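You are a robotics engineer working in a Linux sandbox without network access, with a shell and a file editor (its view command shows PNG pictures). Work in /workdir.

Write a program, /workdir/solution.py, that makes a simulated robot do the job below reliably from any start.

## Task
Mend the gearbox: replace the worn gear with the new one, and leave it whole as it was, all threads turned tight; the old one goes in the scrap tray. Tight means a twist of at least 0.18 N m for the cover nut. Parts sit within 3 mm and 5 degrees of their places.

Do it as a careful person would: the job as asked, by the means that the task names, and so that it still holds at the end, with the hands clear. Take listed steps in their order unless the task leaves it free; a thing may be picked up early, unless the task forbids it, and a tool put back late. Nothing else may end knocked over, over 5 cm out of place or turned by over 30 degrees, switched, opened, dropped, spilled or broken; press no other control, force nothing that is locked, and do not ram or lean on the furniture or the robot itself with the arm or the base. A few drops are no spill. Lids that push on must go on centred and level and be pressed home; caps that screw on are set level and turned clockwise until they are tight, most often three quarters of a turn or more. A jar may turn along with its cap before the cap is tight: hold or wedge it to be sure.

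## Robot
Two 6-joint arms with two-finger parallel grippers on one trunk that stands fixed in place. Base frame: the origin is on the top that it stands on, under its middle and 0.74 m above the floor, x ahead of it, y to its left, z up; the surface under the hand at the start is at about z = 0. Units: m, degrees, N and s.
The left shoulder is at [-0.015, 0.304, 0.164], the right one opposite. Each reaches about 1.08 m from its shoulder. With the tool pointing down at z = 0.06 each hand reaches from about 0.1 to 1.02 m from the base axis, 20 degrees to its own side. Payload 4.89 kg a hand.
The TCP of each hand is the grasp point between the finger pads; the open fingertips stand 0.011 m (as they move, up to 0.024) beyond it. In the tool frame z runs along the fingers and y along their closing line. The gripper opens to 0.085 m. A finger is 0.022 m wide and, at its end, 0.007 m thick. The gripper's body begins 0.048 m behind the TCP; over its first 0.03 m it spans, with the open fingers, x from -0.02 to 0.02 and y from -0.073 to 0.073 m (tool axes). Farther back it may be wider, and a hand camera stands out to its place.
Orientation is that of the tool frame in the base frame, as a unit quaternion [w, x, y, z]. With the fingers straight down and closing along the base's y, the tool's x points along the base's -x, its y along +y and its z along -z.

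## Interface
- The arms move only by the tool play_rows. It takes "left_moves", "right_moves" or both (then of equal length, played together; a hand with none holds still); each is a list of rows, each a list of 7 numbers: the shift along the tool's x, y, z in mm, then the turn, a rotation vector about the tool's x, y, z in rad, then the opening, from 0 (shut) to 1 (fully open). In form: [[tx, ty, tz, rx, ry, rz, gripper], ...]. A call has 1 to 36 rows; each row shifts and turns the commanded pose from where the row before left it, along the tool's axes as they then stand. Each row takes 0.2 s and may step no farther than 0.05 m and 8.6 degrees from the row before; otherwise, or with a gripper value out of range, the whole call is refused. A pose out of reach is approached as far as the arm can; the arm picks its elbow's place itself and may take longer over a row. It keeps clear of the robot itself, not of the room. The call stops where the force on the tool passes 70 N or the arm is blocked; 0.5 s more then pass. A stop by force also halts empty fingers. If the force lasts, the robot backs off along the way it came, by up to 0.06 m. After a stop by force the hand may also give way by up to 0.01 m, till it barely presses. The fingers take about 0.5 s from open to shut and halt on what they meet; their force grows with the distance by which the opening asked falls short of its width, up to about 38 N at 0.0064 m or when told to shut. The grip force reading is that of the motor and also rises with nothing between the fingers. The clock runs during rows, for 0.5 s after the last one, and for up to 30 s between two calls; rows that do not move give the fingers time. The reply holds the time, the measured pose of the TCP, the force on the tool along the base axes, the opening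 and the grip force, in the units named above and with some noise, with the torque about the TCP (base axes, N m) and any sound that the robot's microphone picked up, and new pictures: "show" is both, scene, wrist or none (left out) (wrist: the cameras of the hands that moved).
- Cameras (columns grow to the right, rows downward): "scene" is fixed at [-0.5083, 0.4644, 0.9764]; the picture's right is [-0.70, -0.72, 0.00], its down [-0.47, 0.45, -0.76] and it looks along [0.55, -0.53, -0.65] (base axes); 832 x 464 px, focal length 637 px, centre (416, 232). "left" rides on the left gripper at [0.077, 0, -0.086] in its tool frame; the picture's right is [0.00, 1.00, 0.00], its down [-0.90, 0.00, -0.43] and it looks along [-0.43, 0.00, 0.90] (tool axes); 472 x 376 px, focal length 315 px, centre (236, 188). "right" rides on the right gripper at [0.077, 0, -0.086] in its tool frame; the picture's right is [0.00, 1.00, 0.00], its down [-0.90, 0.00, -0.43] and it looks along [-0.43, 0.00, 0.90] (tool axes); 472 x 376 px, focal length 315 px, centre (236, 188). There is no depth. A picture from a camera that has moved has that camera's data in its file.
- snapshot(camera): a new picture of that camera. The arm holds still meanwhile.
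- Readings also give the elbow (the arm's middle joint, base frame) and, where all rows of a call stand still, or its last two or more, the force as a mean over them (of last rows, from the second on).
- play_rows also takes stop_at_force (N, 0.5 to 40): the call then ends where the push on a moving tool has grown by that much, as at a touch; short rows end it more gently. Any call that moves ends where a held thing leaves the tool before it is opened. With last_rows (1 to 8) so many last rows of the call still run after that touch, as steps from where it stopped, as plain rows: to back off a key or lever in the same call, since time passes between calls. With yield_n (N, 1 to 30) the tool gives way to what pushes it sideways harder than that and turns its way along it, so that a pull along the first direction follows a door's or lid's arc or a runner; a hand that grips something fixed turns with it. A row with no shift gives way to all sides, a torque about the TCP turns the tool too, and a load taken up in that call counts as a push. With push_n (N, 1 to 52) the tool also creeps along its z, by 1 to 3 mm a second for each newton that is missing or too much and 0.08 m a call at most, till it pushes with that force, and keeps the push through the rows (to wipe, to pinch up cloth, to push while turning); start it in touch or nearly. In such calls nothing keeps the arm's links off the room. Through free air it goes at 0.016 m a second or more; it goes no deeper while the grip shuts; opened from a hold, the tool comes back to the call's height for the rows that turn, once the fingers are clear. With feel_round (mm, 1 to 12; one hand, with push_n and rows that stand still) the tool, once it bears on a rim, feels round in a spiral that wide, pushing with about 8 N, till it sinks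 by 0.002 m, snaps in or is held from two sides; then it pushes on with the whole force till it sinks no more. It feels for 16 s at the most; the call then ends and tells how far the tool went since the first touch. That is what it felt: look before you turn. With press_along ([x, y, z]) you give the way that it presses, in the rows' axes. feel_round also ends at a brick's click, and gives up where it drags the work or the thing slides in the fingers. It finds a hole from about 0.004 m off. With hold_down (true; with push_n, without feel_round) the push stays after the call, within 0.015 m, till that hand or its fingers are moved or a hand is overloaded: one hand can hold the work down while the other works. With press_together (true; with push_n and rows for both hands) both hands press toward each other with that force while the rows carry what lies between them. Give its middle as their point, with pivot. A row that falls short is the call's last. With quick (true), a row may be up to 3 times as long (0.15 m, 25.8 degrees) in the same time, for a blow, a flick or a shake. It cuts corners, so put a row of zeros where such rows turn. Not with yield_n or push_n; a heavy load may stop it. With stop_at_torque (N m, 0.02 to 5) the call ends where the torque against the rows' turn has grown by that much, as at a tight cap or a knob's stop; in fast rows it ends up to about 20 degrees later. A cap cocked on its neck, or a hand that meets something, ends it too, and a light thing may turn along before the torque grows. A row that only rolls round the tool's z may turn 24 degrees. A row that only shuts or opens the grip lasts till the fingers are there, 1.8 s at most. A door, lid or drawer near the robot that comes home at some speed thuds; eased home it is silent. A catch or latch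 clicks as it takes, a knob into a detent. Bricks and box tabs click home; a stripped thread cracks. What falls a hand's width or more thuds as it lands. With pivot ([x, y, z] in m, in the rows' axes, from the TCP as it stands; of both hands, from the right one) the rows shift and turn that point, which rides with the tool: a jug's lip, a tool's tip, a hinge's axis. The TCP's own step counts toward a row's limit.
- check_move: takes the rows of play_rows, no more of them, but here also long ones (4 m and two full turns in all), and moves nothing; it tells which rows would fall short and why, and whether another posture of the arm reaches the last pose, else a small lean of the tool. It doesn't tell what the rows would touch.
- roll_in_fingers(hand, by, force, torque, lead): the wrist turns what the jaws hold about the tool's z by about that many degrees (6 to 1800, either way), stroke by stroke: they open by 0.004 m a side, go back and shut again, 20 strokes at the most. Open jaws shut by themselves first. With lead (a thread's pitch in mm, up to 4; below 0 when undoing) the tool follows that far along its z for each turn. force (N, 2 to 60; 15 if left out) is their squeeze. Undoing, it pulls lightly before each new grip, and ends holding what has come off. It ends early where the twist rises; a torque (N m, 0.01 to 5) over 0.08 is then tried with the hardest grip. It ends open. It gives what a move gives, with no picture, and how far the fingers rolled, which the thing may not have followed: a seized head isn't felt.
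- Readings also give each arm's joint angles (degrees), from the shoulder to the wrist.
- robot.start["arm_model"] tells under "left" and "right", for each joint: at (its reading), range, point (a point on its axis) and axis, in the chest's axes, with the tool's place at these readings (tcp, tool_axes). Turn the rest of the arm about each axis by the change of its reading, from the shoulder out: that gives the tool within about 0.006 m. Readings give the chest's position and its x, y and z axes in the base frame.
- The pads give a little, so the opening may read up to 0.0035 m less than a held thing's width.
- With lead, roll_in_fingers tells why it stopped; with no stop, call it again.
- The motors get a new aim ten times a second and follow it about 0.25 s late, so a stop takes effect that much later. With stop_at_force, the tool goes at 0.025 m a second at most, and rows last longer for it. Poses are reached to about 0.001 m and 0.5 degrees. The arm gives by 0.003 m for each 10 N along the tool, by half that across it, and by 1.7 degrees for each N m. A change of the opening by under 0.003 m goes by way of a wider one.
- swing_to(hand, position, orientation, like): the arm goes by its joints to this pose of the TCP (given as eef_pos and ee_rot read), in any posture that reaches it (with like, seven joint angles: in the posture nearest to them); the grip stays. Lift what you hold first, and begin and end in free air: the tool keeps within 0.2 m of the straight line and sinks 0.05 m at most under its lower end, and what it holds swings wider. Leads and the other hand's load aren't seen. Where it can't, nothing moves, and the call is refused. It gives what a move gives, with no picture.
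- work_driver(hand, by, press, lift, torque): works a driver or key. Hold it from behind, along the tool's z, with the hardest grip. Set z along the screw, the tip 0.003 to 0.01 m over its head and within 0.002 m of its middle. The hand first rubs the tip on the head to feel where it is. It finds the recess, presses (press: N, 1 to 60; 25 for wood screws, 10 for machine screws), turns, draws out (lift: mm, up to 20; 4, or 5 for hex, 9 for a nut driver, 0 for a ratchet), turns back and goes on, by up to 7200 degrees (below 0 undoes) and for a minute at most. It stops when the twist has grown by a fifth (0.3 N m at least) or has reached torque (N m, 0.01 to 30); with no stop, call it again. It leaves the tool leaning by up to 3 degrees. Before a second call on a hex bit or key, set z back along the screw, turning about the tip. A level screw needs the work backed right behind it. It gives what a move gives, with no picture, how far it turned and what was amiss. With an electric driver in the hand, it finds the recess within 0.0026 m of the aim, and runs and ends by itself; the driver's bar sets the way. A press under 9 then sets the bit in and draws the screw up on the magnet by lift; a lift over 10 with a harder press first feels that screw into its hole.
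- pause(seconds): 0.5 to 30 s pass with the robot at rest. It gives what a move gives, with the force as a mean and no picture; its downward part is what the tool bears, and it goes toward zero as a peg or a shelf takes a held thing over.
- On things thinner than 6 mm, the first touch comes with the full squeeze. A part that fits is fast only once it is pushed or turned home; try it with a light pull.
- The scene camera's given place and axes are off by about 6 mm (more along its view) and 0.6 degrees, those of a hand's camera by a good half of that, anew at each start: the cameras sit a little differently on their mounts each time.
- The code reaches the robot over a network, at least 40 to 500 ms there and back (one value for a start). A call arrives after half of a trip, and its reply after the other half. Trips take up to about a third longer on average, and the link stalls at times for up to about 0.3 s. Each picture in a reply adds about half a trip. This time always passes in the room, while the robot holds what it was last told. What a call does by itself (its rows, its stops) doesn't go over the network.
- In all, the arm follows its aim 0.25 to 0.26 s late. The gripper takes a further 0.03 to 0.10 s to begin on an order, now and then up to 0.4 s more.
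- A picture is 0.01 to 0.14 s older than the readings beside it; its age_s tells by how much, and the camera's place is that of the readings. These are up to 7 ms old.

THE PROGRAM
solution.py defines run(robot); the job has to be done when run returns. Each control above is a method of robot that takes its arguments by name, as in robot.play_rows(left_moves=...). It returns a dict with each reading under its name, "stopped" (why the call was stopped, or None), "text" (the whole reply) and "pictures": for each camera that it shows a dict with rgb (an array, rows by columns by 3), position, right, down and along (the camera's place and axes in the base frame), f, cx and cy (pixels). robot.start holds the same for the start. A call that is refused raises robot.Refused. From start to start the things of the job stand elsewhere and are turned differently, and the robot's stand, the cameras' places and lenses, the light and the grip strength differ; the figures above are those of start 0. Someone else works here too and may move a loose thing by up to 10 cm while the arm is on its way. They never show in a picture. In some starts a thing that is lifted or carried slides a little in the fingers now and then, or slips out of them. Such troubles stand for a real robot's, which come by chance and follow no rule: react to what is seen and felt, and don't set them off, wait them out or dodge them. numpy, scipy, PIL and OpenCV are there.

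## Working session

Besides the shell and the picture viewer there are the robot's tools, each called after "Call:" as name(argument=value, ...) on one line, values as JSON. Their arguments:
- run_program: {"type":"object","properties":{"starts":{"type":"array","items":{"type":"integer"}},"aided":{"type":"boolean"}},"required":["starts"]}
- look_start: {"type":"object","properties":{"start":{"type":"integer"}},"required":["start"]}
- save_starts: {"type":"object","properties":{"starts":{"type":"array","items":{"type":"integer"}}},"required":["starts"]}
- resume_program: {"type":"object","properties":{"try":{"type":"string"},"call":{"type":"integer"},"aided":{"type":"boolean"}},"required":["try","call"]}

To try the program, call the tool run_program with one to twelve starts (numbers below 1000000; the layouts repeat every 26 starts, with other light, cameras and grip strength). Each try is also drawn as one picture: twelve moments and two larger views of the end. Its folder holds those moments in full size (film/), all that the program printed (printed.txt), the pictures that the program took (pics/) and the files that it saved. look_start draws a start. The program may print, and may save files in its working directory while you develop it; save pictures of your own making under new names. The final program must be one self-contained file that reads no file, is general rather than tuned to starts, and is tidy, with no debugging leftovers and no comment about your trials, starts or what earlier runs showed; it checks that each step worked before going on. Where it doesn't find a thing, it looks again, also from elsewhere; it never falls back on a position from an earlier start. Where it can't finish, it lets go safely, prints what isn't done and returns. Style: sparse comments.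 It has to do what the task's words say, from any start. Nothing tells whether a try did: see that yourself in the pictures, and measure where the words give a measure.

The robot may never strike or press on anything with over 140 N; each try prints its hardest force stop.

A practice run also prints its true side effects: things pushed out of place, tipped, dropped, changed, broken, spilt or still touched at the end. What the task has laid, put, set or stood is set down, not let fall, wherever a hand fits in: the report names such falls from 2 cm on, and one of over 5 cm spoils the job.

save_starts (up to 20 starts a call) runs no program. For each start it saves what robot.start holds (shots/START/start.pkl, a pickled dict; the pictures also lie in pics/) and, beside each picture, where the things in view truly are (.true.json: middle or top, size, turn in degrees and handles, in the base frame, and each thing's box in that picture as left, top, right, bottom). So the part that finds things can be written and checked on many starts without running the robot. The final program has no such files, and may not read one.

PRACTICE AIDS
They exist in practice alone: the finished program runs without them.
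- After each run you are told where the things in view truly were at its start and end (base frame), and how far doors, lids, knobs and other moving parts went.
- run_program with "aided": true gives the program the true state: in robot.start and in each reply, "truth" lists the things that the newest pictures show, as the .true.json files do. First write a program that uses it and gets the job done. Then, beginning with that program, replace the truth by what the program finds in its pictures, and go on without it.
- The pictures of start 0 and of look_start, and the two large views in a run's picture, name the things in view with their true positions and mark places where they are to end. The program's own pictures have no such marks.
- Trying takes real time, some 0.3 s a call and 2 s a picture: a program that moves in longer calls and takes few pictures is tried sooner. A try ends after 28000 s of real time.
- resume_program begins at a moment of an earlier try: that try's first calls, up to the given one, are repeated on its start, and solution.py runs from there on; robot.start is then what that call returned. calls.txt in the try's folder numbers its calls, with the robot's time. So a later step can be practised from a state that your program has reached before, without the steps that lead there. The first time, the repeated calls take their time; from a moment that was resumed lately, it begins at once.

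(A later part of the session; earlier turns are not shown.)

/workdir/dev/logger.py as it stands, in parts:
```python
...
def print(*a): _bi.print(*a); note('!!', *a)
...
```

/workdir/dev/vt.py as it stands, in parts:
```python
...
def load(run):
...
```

Call:
run_program(starts=[200,201,202,203,204,205,206,207,208,209,210,211])

```text
start 200: the program ran to its end; ended at 731 s after 329 calls; force stops 0; side effects: none; picture: runs/025_start200/film.png
truly, at the start (base frame, m): gearbox housing middle [0.195, -0.067, 0.029], turned -83.0 degrees; new gear middle [0.079, -0.049, 0.009], turned 76.0 degrees; gearbox cover middle [0.197, -0.085, 0.04], turned -83.0 degrees; cover nut middle [0.197, -0.085, 0.054], turned -83.0 degrees; scrap tray top [0.153, -0.259, 0.004], turned -99.0 degrees; gearbox leaflet middle [0.461, -0.086, 0.133], turned -95.0 degrees; green patch lead middle [0.385, -0.51, 0.003]; red patch lead middle [0.385, -0.48, 0.003]; green jack plug middle [0.538, -0.509, 0.006], turned -90.0 degrees; red jack plug middle [0.538, -0.481, 0.006], turned -90.0 degrees
truly, at the end (base frame, m): gearbox housing middle [0.194, -0.065, 0.029], turned -84.0 degrees; gearbox cover middle [0.197, -0.082, 0.039], turned -83.0 degrees; cover nut middle [0.197, -0.083, 0.054], turned -65.0 degrees; worn gear middle [0.15, -0.261, 0.013], turned -90.0 degrees; scrap tray top [0.153, -0.259, 0.004], turned -99.0 degrees; gearbox leaflet middle [0.461, -0.086, 0.133], turned -95.0 degrees; scrap tray middle [0.153, -0.259, 0.006], turned -99.0 degrees; spares tray middle [0.166, 0.15, 0.006], turned -84.0 degrees; red jack plug middle [0.232, -0.481, 0.006], turned -90.0 degrees; red patch lead middle [0.385, -0.48, 0.003];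 green jack plug middle [0.232, -0.509, 0.006], turned -90.0 degrees
The cover nut is tight at 0.30 N m.
The gearbox is mended.

start 201: the program ran to its end; ended at 632 s after 377 calls; force stops 0; side effects: none; picture: runs/025_start201/film.png
truly, at the start (base frame, m): gearbox housing middle [0.189, -0.007, 0.029], turned -99.0 degrees; new gear middle [0.246, 0.149, 0.009], turned -54.0 degrees; gearbox cover middle [0.186, -0.024, 0.04], turned -99.0 degrees; cover nut middle [0.186, -0.024, 0.054], turned -99.0 degrees; scrap tray top [0.172, -0.226, 0.004], turned -60.0 degrees; gearbox leaflet middle [0.409, -0.034, 0.133], turned -84.0 degrees; red jack plug middle [0.538, -0.431, 0.006], turned -90.0 degrees; green jack plug middle [0.538, -0.459, 0.006], turned -90.0 degrees; red patch lead middle [0.385, -0.43, 0.003]; green patch lead middle [0.385, -0.46, 0.003]; white jack plug middle [0.538, 0.411, 0.006], turned -90.0 degrees; yellow jack plug middle [0.538, 0.441, 0.006], turned -90.0 degrees; white patch lead middle [0.385, 0.41, 0.003]
truly, at the end (base frame, m): gearbox housing middle [0.186, -0.004, 0.029], turned -100.0 degrees; gearbox cover middle [0.183, -0.022, 0.039], turned -100.0 degrees; cover nut middle [0.183, -0.022, 0.054], turned -103.0 degrees; worn gear middle [0.173, -0.229, 0.013], turned -107.0 degrees; scrap tray top [0.172, -0.227, 0.004], turned -60.0 degrees; gearbox leaflet middle [0.409, -0.034, 0.133], turned -84.0 degrees; scrap tray middle [0.172, -0.227, 0.006], turned -60.0 degrees; spares tray middle [0.131, 0.198, 0.006], turned -97.0 degrees; red jack plug middle [0.232, -0.431, 0.006], turned -90.0 degrees; red patch lead middle [0.385, -0.43, 0.003]; green jack plug middle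 [0.232, -0.459, 0.006], turned -90.0 degrees
The cover nut is tight at 0.35 N m.
The gearbox is mended.

start 202: the program ran to its end; ended at 727 s after 363 calls; force stops 0; side effects: none; picture: runs/025_start202/film.png
truly, at the start (base frame, m): gearbox housing middle [0.224, -0.017, 0.029], turned -90.0 degrees; new gear middle [0.09, 0.208, 0.009], turned 118.0 degrees; gearbox cover middle [0.224, -0.035, 0.04], turned -90.0 degrees; cover nut middle [0.224, -0.035, 0.054], turned -90.0 degrees; scrap tray top [0.187, -0.21, 0.004], turned -92.0 degrees; red jack plug middle [0.538, -0.431, 0.006], turned -90.0 degrees; green jack plug middle [0.538, -0.459, 0.006], turned -90.0 degrees; white jack plug middle [0.538, 0.411, 0.006], turned -90.0 degrees; red patch lead middle [0.385, -0.43, 0.003]; yellow jack plug middle [0.538, 0.441, 0.006], turned -90.0 degrees; green patch lead middle [0.385, -0.46, 0.003]; blue jack plug middle [0.538, 0.471, 0.006], turned -90.0 degrees; gearbox leaflet middle [0.444, -0.025, 0.133], turned -99.0 degrees; white patch lead middle [0.385, 0.41, 0.003]; yellow patch lead middle [0.385, 0.44, 0.003]; red jack plug middle [0.232, -0.431, 0.006], turned -90.0 degrees
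truly, at the end (base frame, m): gearbox housing middle [0.223, -0.018, 0.029], turned -90.0 degrees; new gear middle [0.223, -0.01, 0.028], turned 26.0 degrees; idler gear middle [0.223, -0.036, 0.035], turned -163.0 degrees; gearbox cover middle [0.223, -0.036, 0.039], turned -90.0 degrees; cover nut middle [0.223, -0.036, 0.054], turned 52.0 degrees; worn gear middle [0.192, -0.209, 0.013], turned -90.0 degrees; scrap tray top [0.187, -0.21, 0.004], turned -92.0 degrees; gearbox leaflet middle [0.444, -0.025, 0.133], turned -99.0 degrees; scrap tray middle [0.187, -0.21, 0.006], turned -92.0 degrees; spares tray middle [0.184, 0.183, 0.006], turned -77.0 degrees; red jack plug middle [0.232, -0.431, 0.006], turned -90.0 degrees; red patch lead middle [0.385, -0.43, 0.003]; green jack plug middle [0.232, -0.459, 0.006], turned -90.0 degrees; green patch lead middle [0.385, -0.46, 0.003]
The cover nut is tight at 0.30 N m.
The gearbox is mended.

start 203: the program ran to its end; ended at 637 s after 365 calls; force stops 0; side effects: none; picture: runs/025_start203/film.png
truly, at the start (base frame, m): gearbox housing middle [0.177, -0.013, 0.029], turned -67.0 degrees; new gear middle [0.143, 0.221, 0.013], turned -84.0 degrees; gearbox cover middle [0.184, -0.03, 0.04], turned -67.0 degrees; cover nut middle [0.184, -0.03, 0.054], turned -67.0 degrees; scrap tray top [0.073, -0.214, 0.004], turned -78.0 degrees; white jack plug middle [0.488, 0.411, 0.006], turned -90.0 degrees; yellow jack plug middle [0.488, 0.441, 0.006], turned -90.0 degrees; red jack plug middle [0.488, -0.431, 0.006], turned -90.0 degrees; green jack plug middle [0.488, -0.459, 0.006], turned -90.0 degrees; blue jack plug middle [0.488, 0.471, 0.006], turned -90.0 degrees;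 gearbox leaflet middle [0.379, -0.037, 0.133], turned -87.0 degrees
truly, at the end (base frame, m): gearbox housing middle [0.175, -0.012, 0.029], turned -67.0 degrees; gearbox cover middle [0.182, -0.028, 0.039], turned -68.0 degrees; cover nut middle [0.182, -0.028, 0.054], turned 35.0 degrees; worn gear middle [0.073, -0.212, 0.013], turned -60.0 degrees; scrap tray top [0.073, -0.214, 0.004], turned -78.0 degrees; gearbox leaflet middle [0.379, -0.037, 0.133], turned -87.0 degrees; spares tray middle [0.143, 0.221, 0.006], turned -84.0 degrees; scrap tray middle [0.073, -0.214, 0.006], turned -78.0 degrees; red jack plug middle [0.182, -0.431, 0.006], turned -90.0 degrees; red patch lead middle [0.335, -0.43, 0.003]
The cover nut is tight at 0.36 N m.
The gearbox is mended.

start 204: the program ran to its end; ended at 755 s after 373 calls; force stops 0; side effects: none; picture: runs/025_start204/film.png
truly, at the start (base frame, m): gearbox housing middle [0.131, 0.09, 0.029], turned -68.0 degrees; new gear middle [0.259, 0.223, 0.009], turned 68.0 degrees; gearbox cover middle [0.138, 0.073, 0.04], turned -68.0 degrees; cover nut middle [0.138, 0.073, 0.054], turned -68.0 degrees; scrap tray top [0.17, -0.123, 0.004], turned -65.0 degrees; gearbox leaflet middle [0.417, 0.088, 0.133], turned -92.0 degrees; white jack plug middle [0.538, 0.511, 0.006], turned -90.0 degrees; yellow jack plug middle [0.538, 0.541, 0.006], turned -90.0 degrees; blue jack plug middle [0.538, 0.571, 0.006], turned -90.0 degrees; white patch lead middle [0.385, 0.51, 0.003]; yellow patch lead middle [0.385, 0.54, 0.003]; blue patch lead middle [0.385, 0.57, 0.003]; red jack plug middle [0.538, -0.331, 0.006], turned -90.0 degrees; green jack plug middle [0.538, -0.359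, 0.006], turned -90.0 degrees; red patch lead middle [0.385, -0.33, 0.003]
truly, at the end (base frame, m): gearbox housing middle [0.13, 0.088, 0.029], turned -70.0 degrees; new gear middle [0.127, 0.095, 0.028], turned -2.0 degrees; idler gear middle [0.136, 0.07, 0.035], turned -134.0 degrees; gearbox cover middle [0.136, 0.071, 0.039], turned -69.0 degrees; cover nut middle [0.136, 0.071, 0.054], turned -51.0 degrees; worn gear middle [0.17, -0.122, 0.013], turned -90.0 degrees; scrap tray top [0.17, -0.124, 0.004], turned -65.0 degrees; gearbox leaflet middle [0.374, 0.162, 0.133], turned -105.0 degrees; scrap tray middle [0.17, -0.124, 0.006], turned -65.0 degrees; spares tray middle [0.197, 0.328, 0.006], turned -93.0 degrees; red jack plug middle [0.232, -0.331, 0.006], turned -90.0 degrees; white jack plug middle [0.232, 0.511, 0.006], turned -90.0 degrees
Trouble: the fingers missed the cover.
The cover nut is tight at 0.30 N m.
The gearbox is mended.

start 205: the program ran to its end; ended at 724 s after 372 calls; force stops 0; side effects: none; picture: runs/025_start205/film.png
truly, at the start (base frame, m): gearbox housing middle [0.23, -0.019, 0.029], turned -115.0 degrees; new gear middle [0.183, 0.171, 0.013], turned 19.0 degrees; gearbox cover middle [0.222, -0.035, 0.04], turned -115.0 degrees; cover nut middle [0.222, -0.035, 0.054], turned -115.0 degrees; scrap tray top [0.137, -0.229, 0.004], turned -104.0 degrees; gearbox leaflet middle [0.448, -0.029, 0.133], turned -91.0 degrees; red jack plug middle [0.538, -0.431, 0.006], turned -90.0 degrees; green jack plug middle [0.538, -0.459, 0.006], turned -90.0 degrees; red patch lead middle [0.385, -0.43, 0.003]; green patch lead middle [0.385, -0.46, 0.003]; white jack plug middle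 [0.538, 0.411, 0.006], turned -90.0 degrees; yellow jack plug middle [0.538, 0.441, 0.006], turned -90.0 degrees; white patch lead middle [0.385, 0.41, 0.003]; blue jack plug middle [0.538, 0.471, 0.006], turned -90.0 degrees; yellow patch lead middle [0.385, 0.44, 0.003]
truly, at the end (base frame, m): gearbox housing middle [0.229, -0.02, 0.029], turned -115.0 degrees; new gear middle [0.232, -0.013, 0.028], turned 84.0 degrees; idler gear middle [0.221, -0.037, 0.035], turned -69.0 degrees; gearbox cover middle [0.222, -0.037, 0.039], turned -115.0 degrees; cover nut middle [0.221, -0.037, 0.054], turned 44.0 degrees; worn gear middle [0.135, -0.228, 0.013], turned -115.0 degrees; scrap tray top [0.137, -0.23, 0.004], turned -104.0 degrees; spares tray middle [0.149, 0.195, 0.006], turned -88.0 degrees; scrap tray middle [0.137, -0.23, 0.006], turned -104.0 degrees; gearbox leaflet middle [0.448, -0.029, 0.133], turned -91.0 degrees; red jack plug middle [0.232, -0.431, 0.006], turned -90.0 degrees
The cover nut is tight at 0.41 N m.
The gearbox is mended.

start 206: the program ran to its end; ended at 692 s after 378 calls; force stops 0; side effects: none; picture: runs/025_start206/film.png
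truly, at the start (base frame, m): gearbox housing middle [0.183, 0.049, 0.029], turned -82.0 degrees; new gear middle [0.182, 0.26, 0.013], turned -7.0 degrees; gearbox cover middle [0.185, 0.031, 0.04], turned -82.0 degrees; cover nut middle [0.185, 0.031, 0.054], turned -82.0 degrees; scrap tray top [0.138, -0.149, 0.004], turned -95.0 degrees; gearbox leaflet middle [0.421, 0.017, 0.133], turned -73.0 degrees; white patch lead middle [0.385, 0.46, 0.003]; white jack plug middle [0.538, 0.461, 0.006], turned -90.0 degrees; yellow patch lead middle [0.385, 0.49, 0.003]; yellow jack plug middle [0.538, 0.491, 0.006], turned -90.0 degrees; blue patch lead middle [0.385, 0.52, 0.003]; blue jack plug middle [0.538, 0.521, 0.006], turned -90.0 degrees; red jack plug middle [0.538, -0.381, 0.006], turned -90.0 degrees; green jack plug middle [0.538, -0.409, 0.006], turned -90.0 degrees; spares tray middle [0.149, 0.24, 0.006], turned -91.0 degrees; red patch lead middle [0.385, -0.38, 0.003]
truly, at the end (base frame, m): gearbox housing middle [0.179, 0.048, 0.029], turned -83.0 degrees; gearbox cover middle [0.181, 0.03, 0.039], turned -83.0 degrees; cover nut middle [0.181, 0.03, 0.054], turned -18.0 degrees; worn gear middle [0.138, -0.146, 0.013], turned -79.0 degrees; scrap tray top [0.138, -0.149, 0.004], turned -95.0 degrees; gearbox leaflet middle [0.421, 0.017, 0.133], turned -73.0 degrees; scrap tray middle [0.138, -0.149, 0.006], turned -95.0 degrees; spares tray middle [0.149, 0.24, 0.006], turned -91.0 degrees; red jack plug middle [0.232, -0.381, 0.006], turned -90.0 degrees
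Trouble: the fingers missed the cover nut.
The cover nut is tight at 0.30 N m.
The gearbox is mended.

start 207: the program ran to its end; ended at 644 s after 358 calls; force stops 0; side effects: none; picture: runs/025_start207/film.png
truly, at the start (base frame, m): gearbox housing middle [0.171, -0.007, 0.029], turned -115.0 degrees; new gear middle [0.294, 0.113, 0.009], turned -8.0 degrees; gearbox cover middle [0.164, -0.023, 0.04], turned -115.0 degrees; cover nut middle [0.164, -0.023, 0.054], turned -115.0 degrees; scrap tray top [0.195, -0.226, 0.004], turned -84.0 degrees; gearbox leaflet middle [0.466, -0.002, 0.133], turned -79.0 degrees; red jack plug middle [0.538, -0.431, 0.006], turned -90.0 degrees; green jack plug middle [0.538, -0.459, 0.006], turned -90.0 degrees; red patch lead middle [0.385, -0.43, 0.003]; green patch lead middle [0.385, -0.46, 0.003]; white jack plug middle [0.538, 0.411, 0.006], turned -90.0 degrees; yellow jack plug middle [0.538, 0.441, 0.006], turned -90.0 degrees; blue jack plug middle [0.538, 0.471, 0.006], turned -90.0 degrees; white patch lead middle [0.385, 0.41, 0.003]; red jack plug middle [0.232, -0.431, 0.006], turned -90.0 degrees; green jack plug middle [0.232, -0.459, 0.006], turned -90.0 degrees
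truly, at the end (base frame, m): gearbox housing middle [0.17, -0.005, 0.029], turned -116.0 degrees; gearbox cover middle [0.162, -0.021, 0.039], turned -115.0 degrees; cover nut middle [0.162, -0.021, 0.054], turned -73.0 degrees; worn gear middle [0.199, -0.227, 0.013], turned -121.0 degrees; scrap tray top [0.195, -0.226, 0.004], turned -84.0 degrees; scrap tray middle [0.195, -0.226, 0.006], turned -84.0 degrees; gearbox leaflet middle [0.466, -0.002, 0.133], turned -79.0 degrees; spares tray middle [0.145, 0.195, 0.006], turned -96.0 degrees; red jack plug middle [0.232, -0.431, 0.006], turned -90.0 degrees; green jack plug middle [0.232, -0.459, 0.006], turned -90.0 degrees; red patch lead middle [0.385, -0.43, 0.003]
The cover nut is tight at 0.42 N m.
The gearbox is mended.

start 208: the program ran to its end; ended at 574 s after 321 calls; force stops 0; side effects: none; picture: runs/025_start208/film.png
truly, at the start (base frame, m): gearbox housing middle [0.138, -0.063, 0.029], turned -81.0 degrees; new gear middle [0.164, 0.144, 0.013], turned -39.0 degrees; gearbox cover middle [0.141, -0.081, 0.04], turned -81.0 degrees; cover nut middle [0.141, -0.081, 0.054], turned -81.0 degrees; scrap tray top [0.136, -0.265, 0.004], turned -85.0 degrees; gearbox leaflet middle [0.454, -0.09, 0.133], turned -83.0 degrees; red patch lead middle [0.385, -0.48, 0.003]; green patch lead middle [0.385, -0.51, 0.003]; red jack plug middle [0.232, -0.481, 0.006], turned -90.0 degrees; green jack plug middle [0.232, -0.509, 0.006], turned -90.0 degrees; red jack plug middle [0.538, -0.481, 0.006], turned -90.0 degrees; green jack plug middle [0.538, -0.509, 0.006], turned -90.0 degrees; scrap tray middle [0.136, -0.265, 0.006], turned -85.0 degrees
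truly, at the end (base frame, m): gearbox housing middle [0.137, -0.065, 0.029], turned -82.0 degrees; idler gear middle [0.139, -0.082, 0.035], turned -12.0 degrees; gearbox cover middle [0.139, -0.083, 0.039], turned -82.0 degrees; cover nut middle [0.139, -0.082, 0.054], turned 88.0 degrees; worn gear middle [0.139, -0.264, 0.013], turned -75.0 degrees; scrap tray top [0.136, -0.265, 0.004], turned -85.0 degrees; scrap tray middle [0.136, -0.265, 0.006], turned -85.0 degrees; gearbox leaflet middle [0.454, -0.09, 0.133], turned -83.0 degrees; spares tray middle [0.185, 0.171, 0.006], turned -91.0 degrees; red jack plug middle [0.232, -0.481, 0.006], turned -90.0 degrees; green jack plug middle [0.232, -0.509, 0.006], turned -90.0 degrees
The cover nut is tight at 0.27 N m.
The gearbox is mended.

start 209: the program ran to its end; ended at 644 s after 386 calls; force stops 0; side effects: none; picture: runs/025_start209/film.png
truly, at the start (base frame, m): gearbox housing middle [0.137, 0.1, 0.029], turned -95.0 degrees; new gear middle [0.235, 0.166, 0.009], turned 54.0 degrees; gearbox cover middle [0.136, 0.082, 0.04], turned -95.0 degrees; cover nut middle [0.136, 0.082, 0.054], turned -95.0 degrees; scrap tray top [0.14, -0.117, 0.004], turned -101.0 degrees; gearbox leaflet middle [0.415, 0.062, 0.133], turned -100.0 degrees; white patch lead middle [0.385, 0.51, 0.003]; white jack plug middle [0.538, 0.511, 0.006], turned -90.0 degrees; yellow patch lead middle [0.385, 0.54, 0.003]; yellow jack plug middle [0.538, 0.541, 0.006], turned -90.0 degrees; blue patch lead middle [0.385, 0.57, 0.003]; blue jack plug middle [0.538, 0.571, 0.006], turned -90.0 degrees; scrap tray middle [0.14, -0.117, 0.006], turned -101.0 degrees
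truly, at the end (base frame, m): gearbox housing middle [0.138, 0.098, 0.029], turned -95.0 degrees; new gear middle [0.138, 0.105, 0.028], turned -26.0 degrees; idler gear middle [0.137, 0.079, 0.035], turned -138.0 degrees; gearbox cover middle [0.136, 0.08, 0.039], turned -95.0 degrees; cover nut middle [0.136, 0.08, 0.054], turned 116.0 degrees; worn gear middle [0.137, -0.119, 0.013], turned -91.0 degrees; scrap tray top [0.14, -0.118, 0.004], turned -101.0 degrees; scrap tray middle [0.14, -0.118, 0.006], turned -101.0 degrees; spares tray middle [0.189, 0.318, 0.006], turned -84.0 degrees; gearbox leaflet middle [0.415, 0.062, 0.133], turned -100.0 degrees
Trouble: the fingers missed the new gear.
The cover nut is tight at 0.28 N m.
The gearbox is mended.

start 210: the program ran to its end; ended at 744 s after 374 calls; force stops 0; side effects: none; picture: runs/025_start210/film.png
truly, at the start (base frame, m): gearbox housing middle [0.174, -0.006, 0.029], turned -99.0 degrees; new gear middle [0.057, 0.234, 0.009], turned 166.0 degrees; gearbox cover middle [0.171, -0.024, 0.04], turned -99.0 degrees; cover nut middle [0.171, -0.024, 0.054], turned -99.0 degrees; worn gear middle [0.175, 0.002, 0.028], turned -99.0 degrees; scrap tray top [0.163, -0.227, 0.004], turned -119.0 degrees; gearbox leaflet middle [0.421, -0.035, 0.133], turned -78.0 degrees; white jack plug middle [0.538, 0.411, 0.006], turned -90.0 degrees; red patch lead middle [0.385, -0.43, 0.003]; yellow jack plug middle [0.538, 0.441, 0.006], turned -90.0 degrees; green patch lead middle [0.385, -0.46, 0.003]; white patch lead middle [0.385, 0.41, 0.003]; blue jack plug middle [0.538, 0.471, 0.006], turned -90.0 degrees; yellow patch lead middle [0.385, 0.44, 0.003]
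truly, at the end (base frame, m): gearbox housing middle [0.172, -0.005, 0.029], turned -100.0 degrees; new gear middle [0.174, 0.003, 0.028], turned -115.0 degrees; gearbox cover middle [0.169, -0.023, 0.039], turned -100.0 degrees; cover nut middle [0.169, -0.022, 0.054], turned -44.0 degrees; worn gear middle [0.161, -0.227, 0.013], turned -106.0 degrees; scrap tray top [0.163, -0.227, 0.004], turned -119.0 degrees; gearbox leaflet middle [0.421, -0.035, 0.133], turned -78.0 degrees; scrap tray middle [0.163, -0.227, 0.006], turned -119.0 degrees; spares tray middle [0.142, 0.191, 0.006], turned -90.0 degrees; red jack plug middle [0.232, -0.431, 0.006], turned -90.0 degrees; green jack plug middle [0.232, -0.459, 0.006], turned -90.0 degrees; red patch lead middle [0.385, -0.43, 0.003]
Trouble: the fingers missed the cover nut.
The cover nut is tight at 0.33 N m.
The gearbox is mended.

start 211: the program ran to its end; ended at 584 s after 359 calls; force stops 0; side effects: none; picture: runs/025_start211/film.png
truly, at the start (base frame, m): gearbox housing middle [0.218, -0.031, 0.029], turned -54.0 degrees; new gear middle [0.182, 0.151, 0.013], turned 158.0 degrees; gearbox cover middle [0.228, -0.046, 0.04], turned -54.0 degrees; cover nut middle [0.228, -0.046, 0.054], turned -54.0 degrees; scrap tray top [0.183, -0.23, 0.004], turned -80.0 degrees; red jack plug middle [0.538, -0.431, 0.006], turned -90.0 degrees; green jack plug middle [0.538, -0.459, 0.006], turned -90.0 degrees; red patch lead middle [0.385, -0.43, 0.003]; green patch lead middle [0.385, -0.46, 0.003]; gearbox leaflet middle [0.466, -0.014, 0.133], turned -98.0 degrees; white jack plug middle [0.538, 0.411, 0.006], turned -90.0 degrees; yellow jack plug middle [0.538, 0.441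, 0.006], turned -90.0 degrees; blue jack plug middle [0.538, 0.471, 0.006], turned -90.0 degrees; white patch lead middle [0.385, 0.41, 0.003]; yellow patch lead middle [0.385, 0.44, 0.003]
truly, at the end (base frame, m): gearbox housing middle [0.217, -0.032, 0.029], turned -54.0 degrees; new gear middle [0.212, -0.025, 0.028], turned 104.0 degrees; idler gear middle [0.227, -0.047, 0.035], turned -127.0 degrees; gearbox cover middle [0.227, -0.047, 0.039], turned -54.0 degrees; cover nut middle [0.227, -0.047, 0.054], turned 49.0 degrees; worn gear middle [0.182, -0.227, 0.013], turned -60.0 degrees; scrap tray top [0.183, -0.23, 0.004], turned -80.0 degrees; gearbox leaflet middle [0.466, -0.014, 0.133], turned -98.0 degrees; spares tray middle [0.173, 0.178, 0.006], turned -123.0 degrees; scrap tray middle [0.183, -0.23, 0.006], turned -80.0 degrees; red jack plug middle [0.232, -0.431, 0.006], turned -90.0 degrees; red patch lead middle [0.385, -0.43, 0.003]
The cover nut is tight at 0.39 N m.
The gearbox is mended.
```

View /workdir/runs/025_start204/film.png

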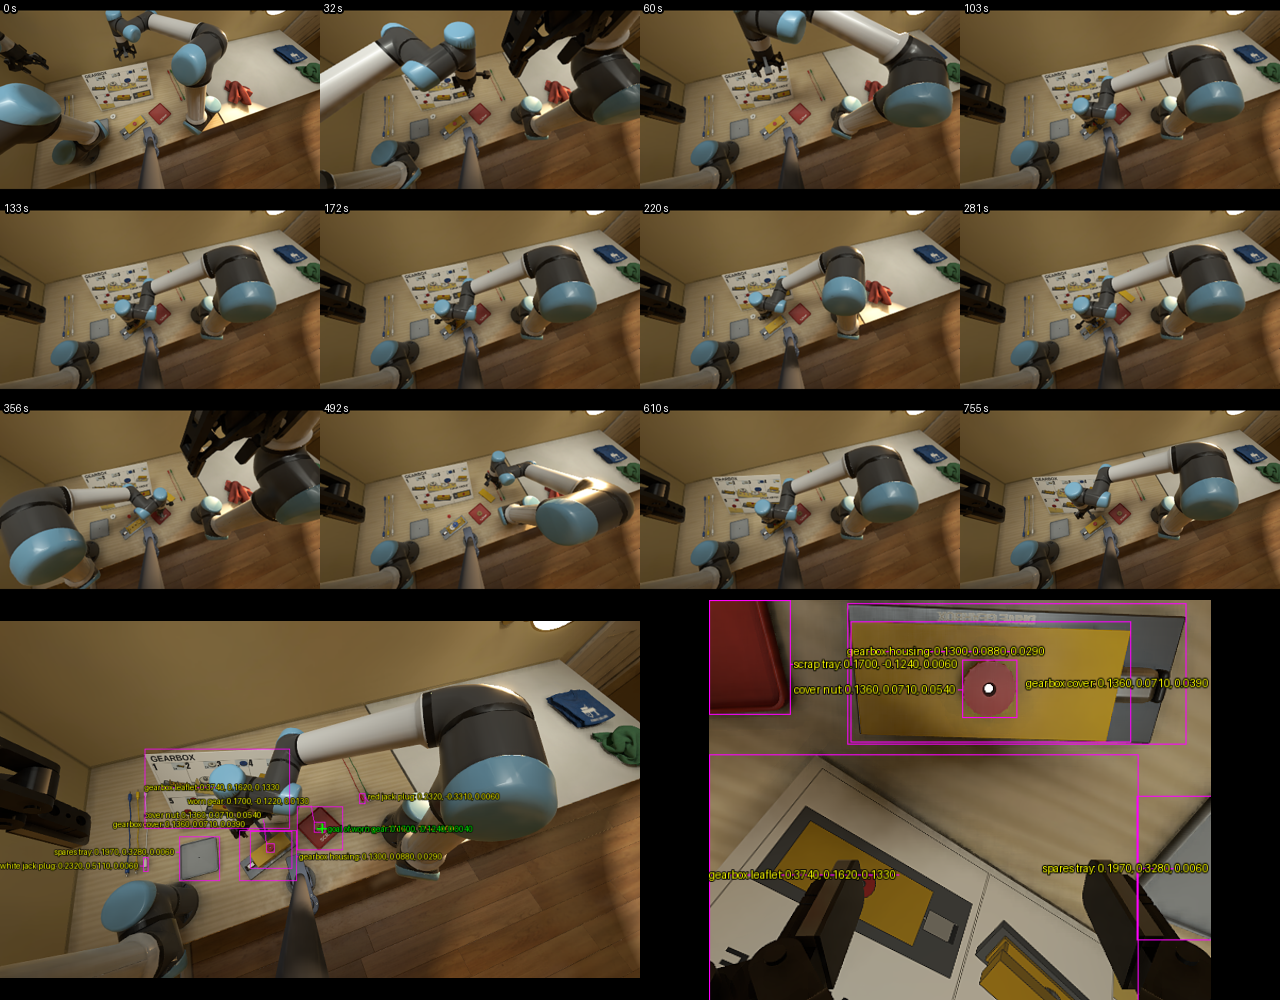

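```bash
cd /workdir; ls runs/025_start204 runs/025_start204/film; ls runs/025_start204/pics | head -80; head -40 runs/025_start204/calls.txt | cut -c1-200
```

```text
runs/025_start204:
calls.txt
film
film.png
pics
printed.txt
solution.py

runs/025_start204/film:
00_0s.png
01_32s.png
02_60s.png
03_103s.png
04_133s.png
05_172s.png
06_220s.png
07_281s.png
08_356s.png
09_492s.png
10_610s.png
11_755s.png
000_left.json
000_left.png
000_right.json
000_right.png
000_scene.json
000_scene.png
008_left.json
008_left.png
011_left.json
011_left.png
013_left.json
013_left.png
016_left.json
016_left.png
019_left.json
019_left.png
021_left.json
021_left.png
024_left.json
024_left.png
027_left.json
027_left.png
035_right.json
035_right.png
038_right.json
038_right.png
040_right.json
040_right.png
043_right.json
043_right.png
046_right.json
046_right.png
048_right.json
048_right.png
050_right.json
050_right.png
053_right.json
053_right.png
055_right.json
055_right.png
058_right.json
058_right.png
134_right.json
134_right.png
137_right.json
137_right.png
155_right.json
155_right.png
157_right.json
157_right.png
176_right.json
176_right.png
183_left.json
183_left.png
204_left.json
204_left.png
206_left.json
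206_left.png
208_left.json
208_left.png
210_left.json
210_left.png
212_left.json
212_left.png
219_right.json
219_right.png
241_right.json
241_right.png
243_right.json
243_right.png
245_right.json
245_right.png
247_right.json
247_right.png
249_right.json
249_right.png
274_right.json
274_right.png
276_right.json
276_right.png
1 1.1 s play_rows
2 2.9 s play_rows
3 3.3 s check_move
4 5.9 s play_rows
5 10.2 s play_rows
6 10.6 s check_move
7 16.3 s play_rows
8 16.9 s check_move
9 20.4 s play_rows
10 21.1 s check_move
11 24.6 s play_rows
12 25.2 s check_move
13 28.7 s play_rows
14 31.5 s check_move
15 34.4 s play_rows
16 35.0 s check_move
17 36.7 s play_rows
18 37.4 s check_move
19 43.1 s play_rows
20 43.7 s check_move
21 45.4 s play_rows
22 46.6 s check_move
23 51.9 s play_rows
24 55.6 s play_rows
25 59.9 s play_rows
26 60.2 s check_move
27 64.5 s play_rows
28 65.1 s check_move
29 68.6 s play_rows
30 69.2 s check_move
31 72.8 s play_rows
32 73.4 s check_move
33 76.9 s play_rows
34 80.7 s check_move
35 83.0 s play_rows
36 83.7 s check_move
37 85.2 s play_rows
38 85.8 s check_move
39 91.1 s play_rows
40 91.7 s check_move
```

```bash
cd /workdir && sed -n '130,210p' runs/025_start204/calls.txt | awk '{printf "%s:%s ", $1,$2}'; python3 - <<'E'
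import cv2,numpy as np,json
fs=['134_right','137_right','155_right','157_right','176_right','183_left','204_left','206_left']
ims=[]
for f in fs:
    im=cv2.imread(f'/workdir/runs/025_start204/pics/{f}.png'); im=np.clip(im*1.6,0,255).astype('u1'); cv2.putText(im,f,(5,20),0,.7,(0,255,0),2); ims.append(im)
    print(f, json.load(open(f'/workdir/runs/025_start204/pics/{f}.json')))
cv2.imwrite('/workdir/dev/a.png',np.vstack([np.hstack(ims[:4]),np.hstack(ims[4:])]))
E
```

```text
130:281.1 131:283.2 132:285.7 133:287.2 134:288.3 135:289.8 136:292.1 137:293.4 138:295.7 139:298.9 140:302.6 141:305.5 142:306.6 143:308.1 144:308.5 145:311.6 146:313.0 147:314.7 148:318.2 149:321.7 150:322.1 151:324.6 152:325.4 153:328.9 154:331.4 155:332.6 156:333.7 157:336.2 158:337.7 159:338.8 160:340.5 161:342.4 162:342.9 163:345.8 164:348.7 165:352.4 166:355.3 167:356.4 168:357.9 169:358.3 170:360.5 171:361.2 172:362.7 173:363.5 174:365.0 175:365.7 176:368.6 177:369.4 178:371.9 179:373.3 180:375.0 181:378.5 182:382.0 183:382.4 184:385.3 185:386.0 186:387.5 187:391.0 188:392.1 189:394.6 190:396.1 191:397.2 192:398.7 193:400.0 194:400.4 195:405.1 196:406.8 197:407.9 198:411.6 199:414.9 200:417.0 201:418.1 202:419.6 203:420.0 204:423.9 205:424.7 206:426.0 207:426.8 208:429.1 209:430.4 210:433.1 134_right {'position': [0.0829, 0.0581, 0.4664], 'right': [-0.0017, 1.0, -0.0039], 'down': [0.9031, 0.0032, 0.4293], 'along': [0.4293, -0.0028, -0.9031], 'f': 314.7, 'cx': 236.0, 'cy': 188.0, 'age_s': 0.029}
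137_right {'position': [0.1258, 0.0558, 0.225], 'right': [-0.3868, 0.9222, 0.0035], 'down': [0.8322, 0.3474, 0.4321], 'along': [0.3972, 0.1701, -0.9018], 'f': 314.7, 'cx': 236.0, 'cy': 188.0, 'age_s': 0.047}
155_right {'position': [0.0835, 0.0587, 0.4663], 'right': [-0.0027, 1.0, -0.002], 'down': [0.9038, 0.0033, 0.4279], 'along': [0.4279, -0.0007, -0.9038], 'f': 314.7, 'cx': 236.0, 'cy': 188.0, 'age_s': 0.029}
157_right {'position': [0.1139, 0.0525, 0.2268], 'right': [-0.3781, 0.9257, -0.0012], 'down': [0.8353, 0.3418, 0.4306], 'along': [0.399, 0.1618, -0.9025], 'f': 314.7, 'cx': 236.0, 'cy': 188.0, 'age_s': 0.03}
176_right {'position': [0.0852, 0.057, 0.4666], 'right': [-0.0006, 1.0, 0.0061], 'down': [0.9044, -0.0021, 0.4266], 'along': [0.4266, 0.0058, -0.9044], 'f': 314.7, 'cx': 236.0, 'cy': 188.0, 'age_s': 0.031}
183_left {'position': [0.1137, 0.0491, 0.2265], 'right': [-0.3856, 0.9226, 0.0021], 'down': [0.8317, 0.3466, 0.4337], 'along': [0.3994, 0.169, -0.9011], 'f': 314.7, 'cx': 236.0, 'cy': 188.0, 'age_s': 0.039}
204_left {'position': [0.1693, -0.2006, 0.2252], 'right': [-1.0, 0.0023, 0.0005], 'down': [0.0022, 0.9017, 0.4323], 'along': [0.0005, 0.4323, -0.9017], 'f': 314.7, 'cx': 236.0, 'cy': 188.0, 'age_s': 0.026}
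206_left {'position': [0.1677, -0.1432, 0.185], 'right': [-1.0, 0.0018, 0.0045], 'down': [0.0036, 0.9052, 0.4251], 'along': [-0.0033, 0.4252, -0.9052], 'f': 314.7, 'cx': 236.0, 'cy': 188.0, 'age_s': 0.032}
```

View /workdir/dev/a.png

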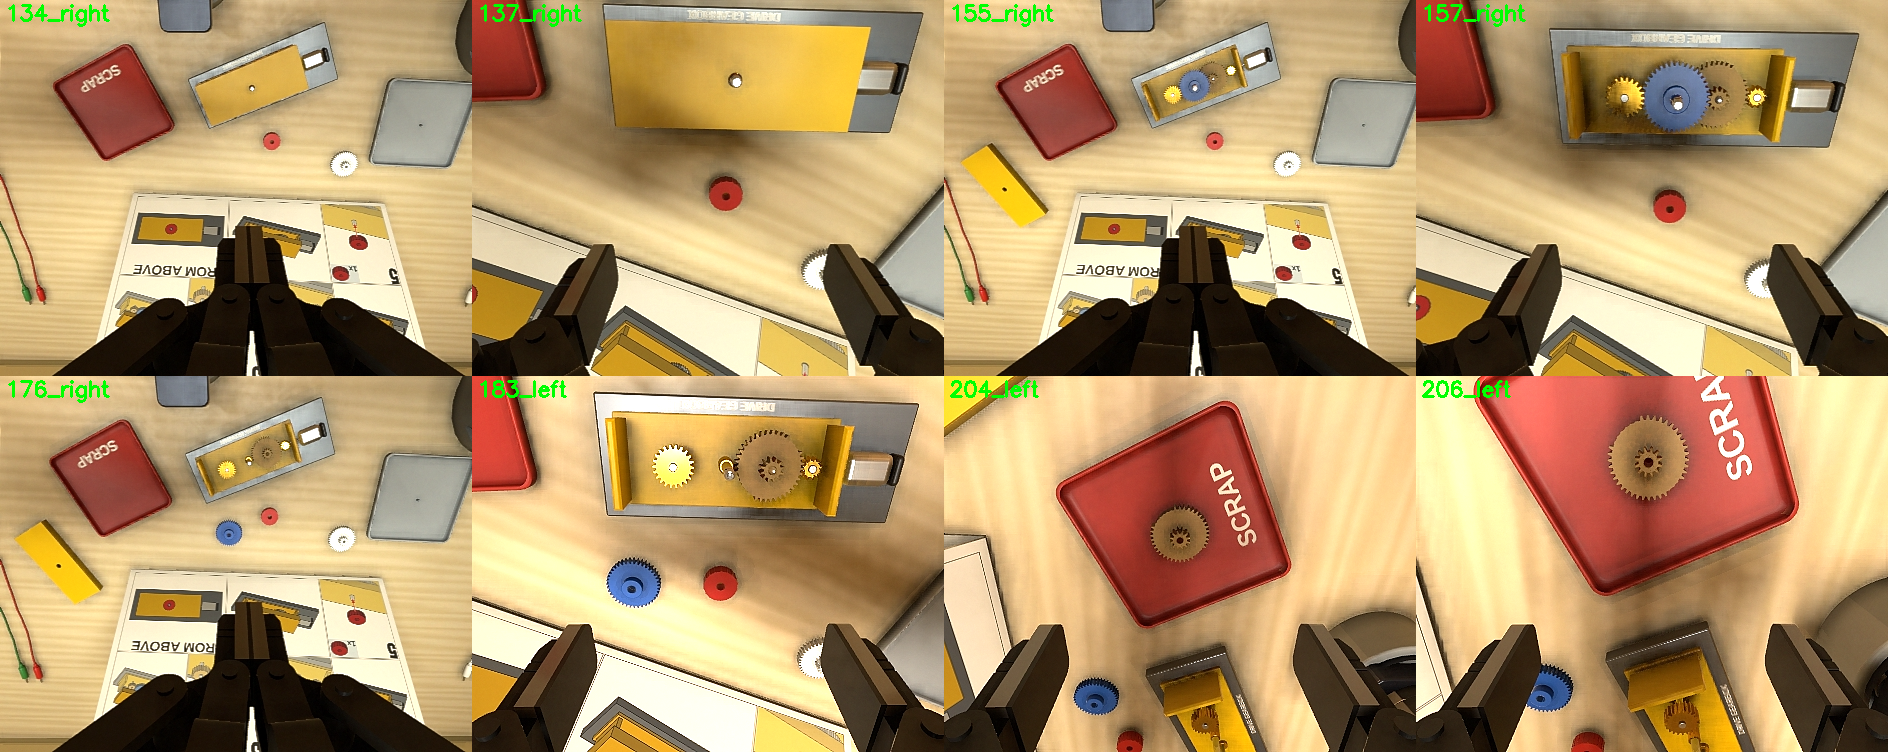

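```bash
cd /workdir && ls runs/025_start204/pics | grep png | tr '\n' ' '; sed -n '210,300p' runs/025_start204/calls.txt | awk '{printf "%s:%s ", $1,$2}'; python3 - <<'E'
import cv2,numpy as np,json,glob,os
fs=[os.path.basename(f)[:-4] for f in sorted(glob.glob('/workdir/runs/025_start204/pics/*.png')) if int(os.path.basename(f)[:3])>206][:16]
ims=[]
for f in fs:
    im=cv2.imread(f'/workdir/runs/025_start204/pics/{f}.png'); im=np.clip(im*1.4,0,255).astype('u1'); cv2.putText(im,f,(5,20),0,.7,(0,255,0),2); ims.append(im)
while len(ims)%4: ims.append(ims[0]*0)
cv2.imwrite('/workdir/dev/a.png',cv2.resize(np.vstack([np.hstack(ims[i:i+4]) for i in range(0,len(ims),4)]),None,fx=.75,fy=.75))
E
```

```text
000_left.png 000_right.png 000_scene.png 008_left.png 011_left.png 013_left.png 016_left.png 019_left.png 021_left.png 024_left.png 027_left.png 035_right.png 038_right.png 040_right.png 043_right.png 046_right.png 048_right.png 050_right.png 053_right.png 055_right.png 058_right.png 134_right.png 137_right.png 155_right.png 157_right.png 176_right.png 183_left.png 204_left.png 206_left.png 208_left.png 210_left.png 212_left.png 219_right.png 241_right.png 243_right.png 245_right.png 247_right.png 249_right.png 274_right.png 276_right.png 278_right.png 280_right.png 290_right.png 292_right.png 295_right.png 297_right.png 299_right.png 301_right.png 321_right.png 324_right.png 326_right.png 328_right.png 346_right.png 348_right.png 350_right.png 420_right.png 210:433.1 211:433.8 212:435.3 213:436.0 214:437.5 215:440.9 216:442.0 217:444.5 218:446.0 219:447.1 220:448.6 221:449.9 222:450.3 223:454.4 224:455.5 225:456.6 226:457.7 227:458.8 228:462.5 229:466.2 230:472.0 231:474.1 232:475.2 233:476.7 234:477.1 235:480.8 236:481.6 237:482.9 238:483.6 239:485.9 240:487.2 241:490.7 242:491.4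 243:494.9 244:498.7 245:499.9 246:501.6 247:503.1 248:507.0 249:507.4 250:511.1 251:511.9 252:517.6 253:518.4 254:519.9 255:520.6 256:523.9 257:524.6 258:530.9 259:532.2 260:536.3 261:536.9 262:540.5 263:544.4 264:545.5 265:547.5 266:548.8 267:549.4 268:557.5 269:559.5 270:560.6 271:561.7 272:562.8 273:563.9 274:567.6 275:570.5 276:571.6 277:573.1 278:573.5 279:577.2 280:578.0 281:579.3 282:580.0 283:582.3 284:583.5 285:587.8 286:588.5 287:590.8 288:594.5 289:595.6 290:597.1 291:598.4 292:598.9 293:601.8 294:603.1 295:604.2 296:607.7 297:609.6 298:613.1 299:614.8 300:616.3 
```

View /workdir/dev/a.png

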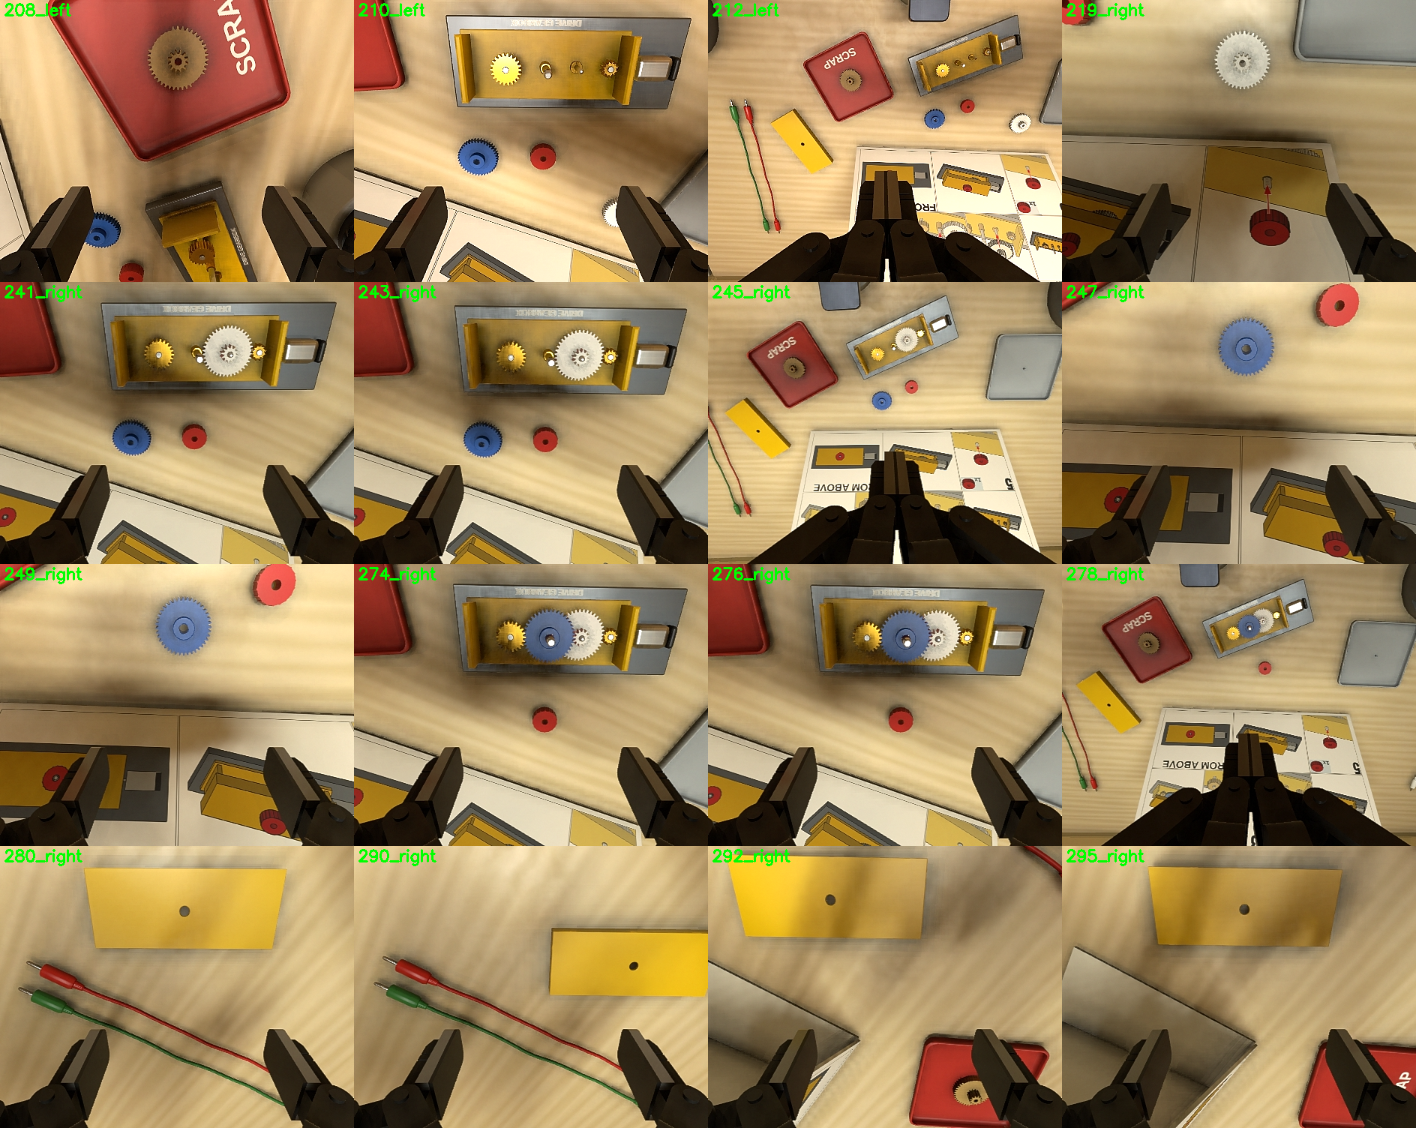

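```bash
cd /workdir && python3 - <<'E'
import cv2,numpy as np,json,glob,os
fs=[os.path.basename(f)[:-4] for f in sorted(glob.glob('/workdir/runs/025_start204/pics/*.png')) if int(os.path.basename(f)[:3])>290][:16]
ims=[]
for f in fs:
    im=cv2.imread(f'/workdir/runs/025_start204/pics/{f}.png'); im=np.clip(im*1.4,0,255).astype('u1'); cv2.putText(im,f,(5,20),0,.7,(0,255,0),2); ims.append(im)
    print(f, json.load(open(f'/workdir/runs/025_start204/pics/{f}.json'))['position'])
while len(ims)%4: ims.append(ims[0]*0)
cv2.imwrite('/workdir/dev/a.png',cv2.resize(np.vstack([np.hstack(ims[i:i+4]) for i in range(0,len(ims),4)]),None,fx=.75,fy=.75))
E
```

```text
292_right [0.3608, -0.2624, 0.1937]
295_right [0.4019, -0.2451, 0.1961]
297_right [0.1638, 0.0721, 0.2238]
299_right [0.084, 0.0588, 0.4668]
301_right [0.386, -0.214, 0.1908]
321_right [0.1236, 0.0549, 0.2258]
324_right [0.1236, 0.055, 0.2256]
326_right [0.0879, 0.0779, 0.4651]
328_right [0.2219, 0.0999, 0.1868]
346_right [0.1238, 0.055, 0.2269]
348_right [0.0832, 0.0762, 0.466]
350_right [0.1221, 0.0572, 0.2255]
420_right [0.1241, 0.0543, 0.2259]
```

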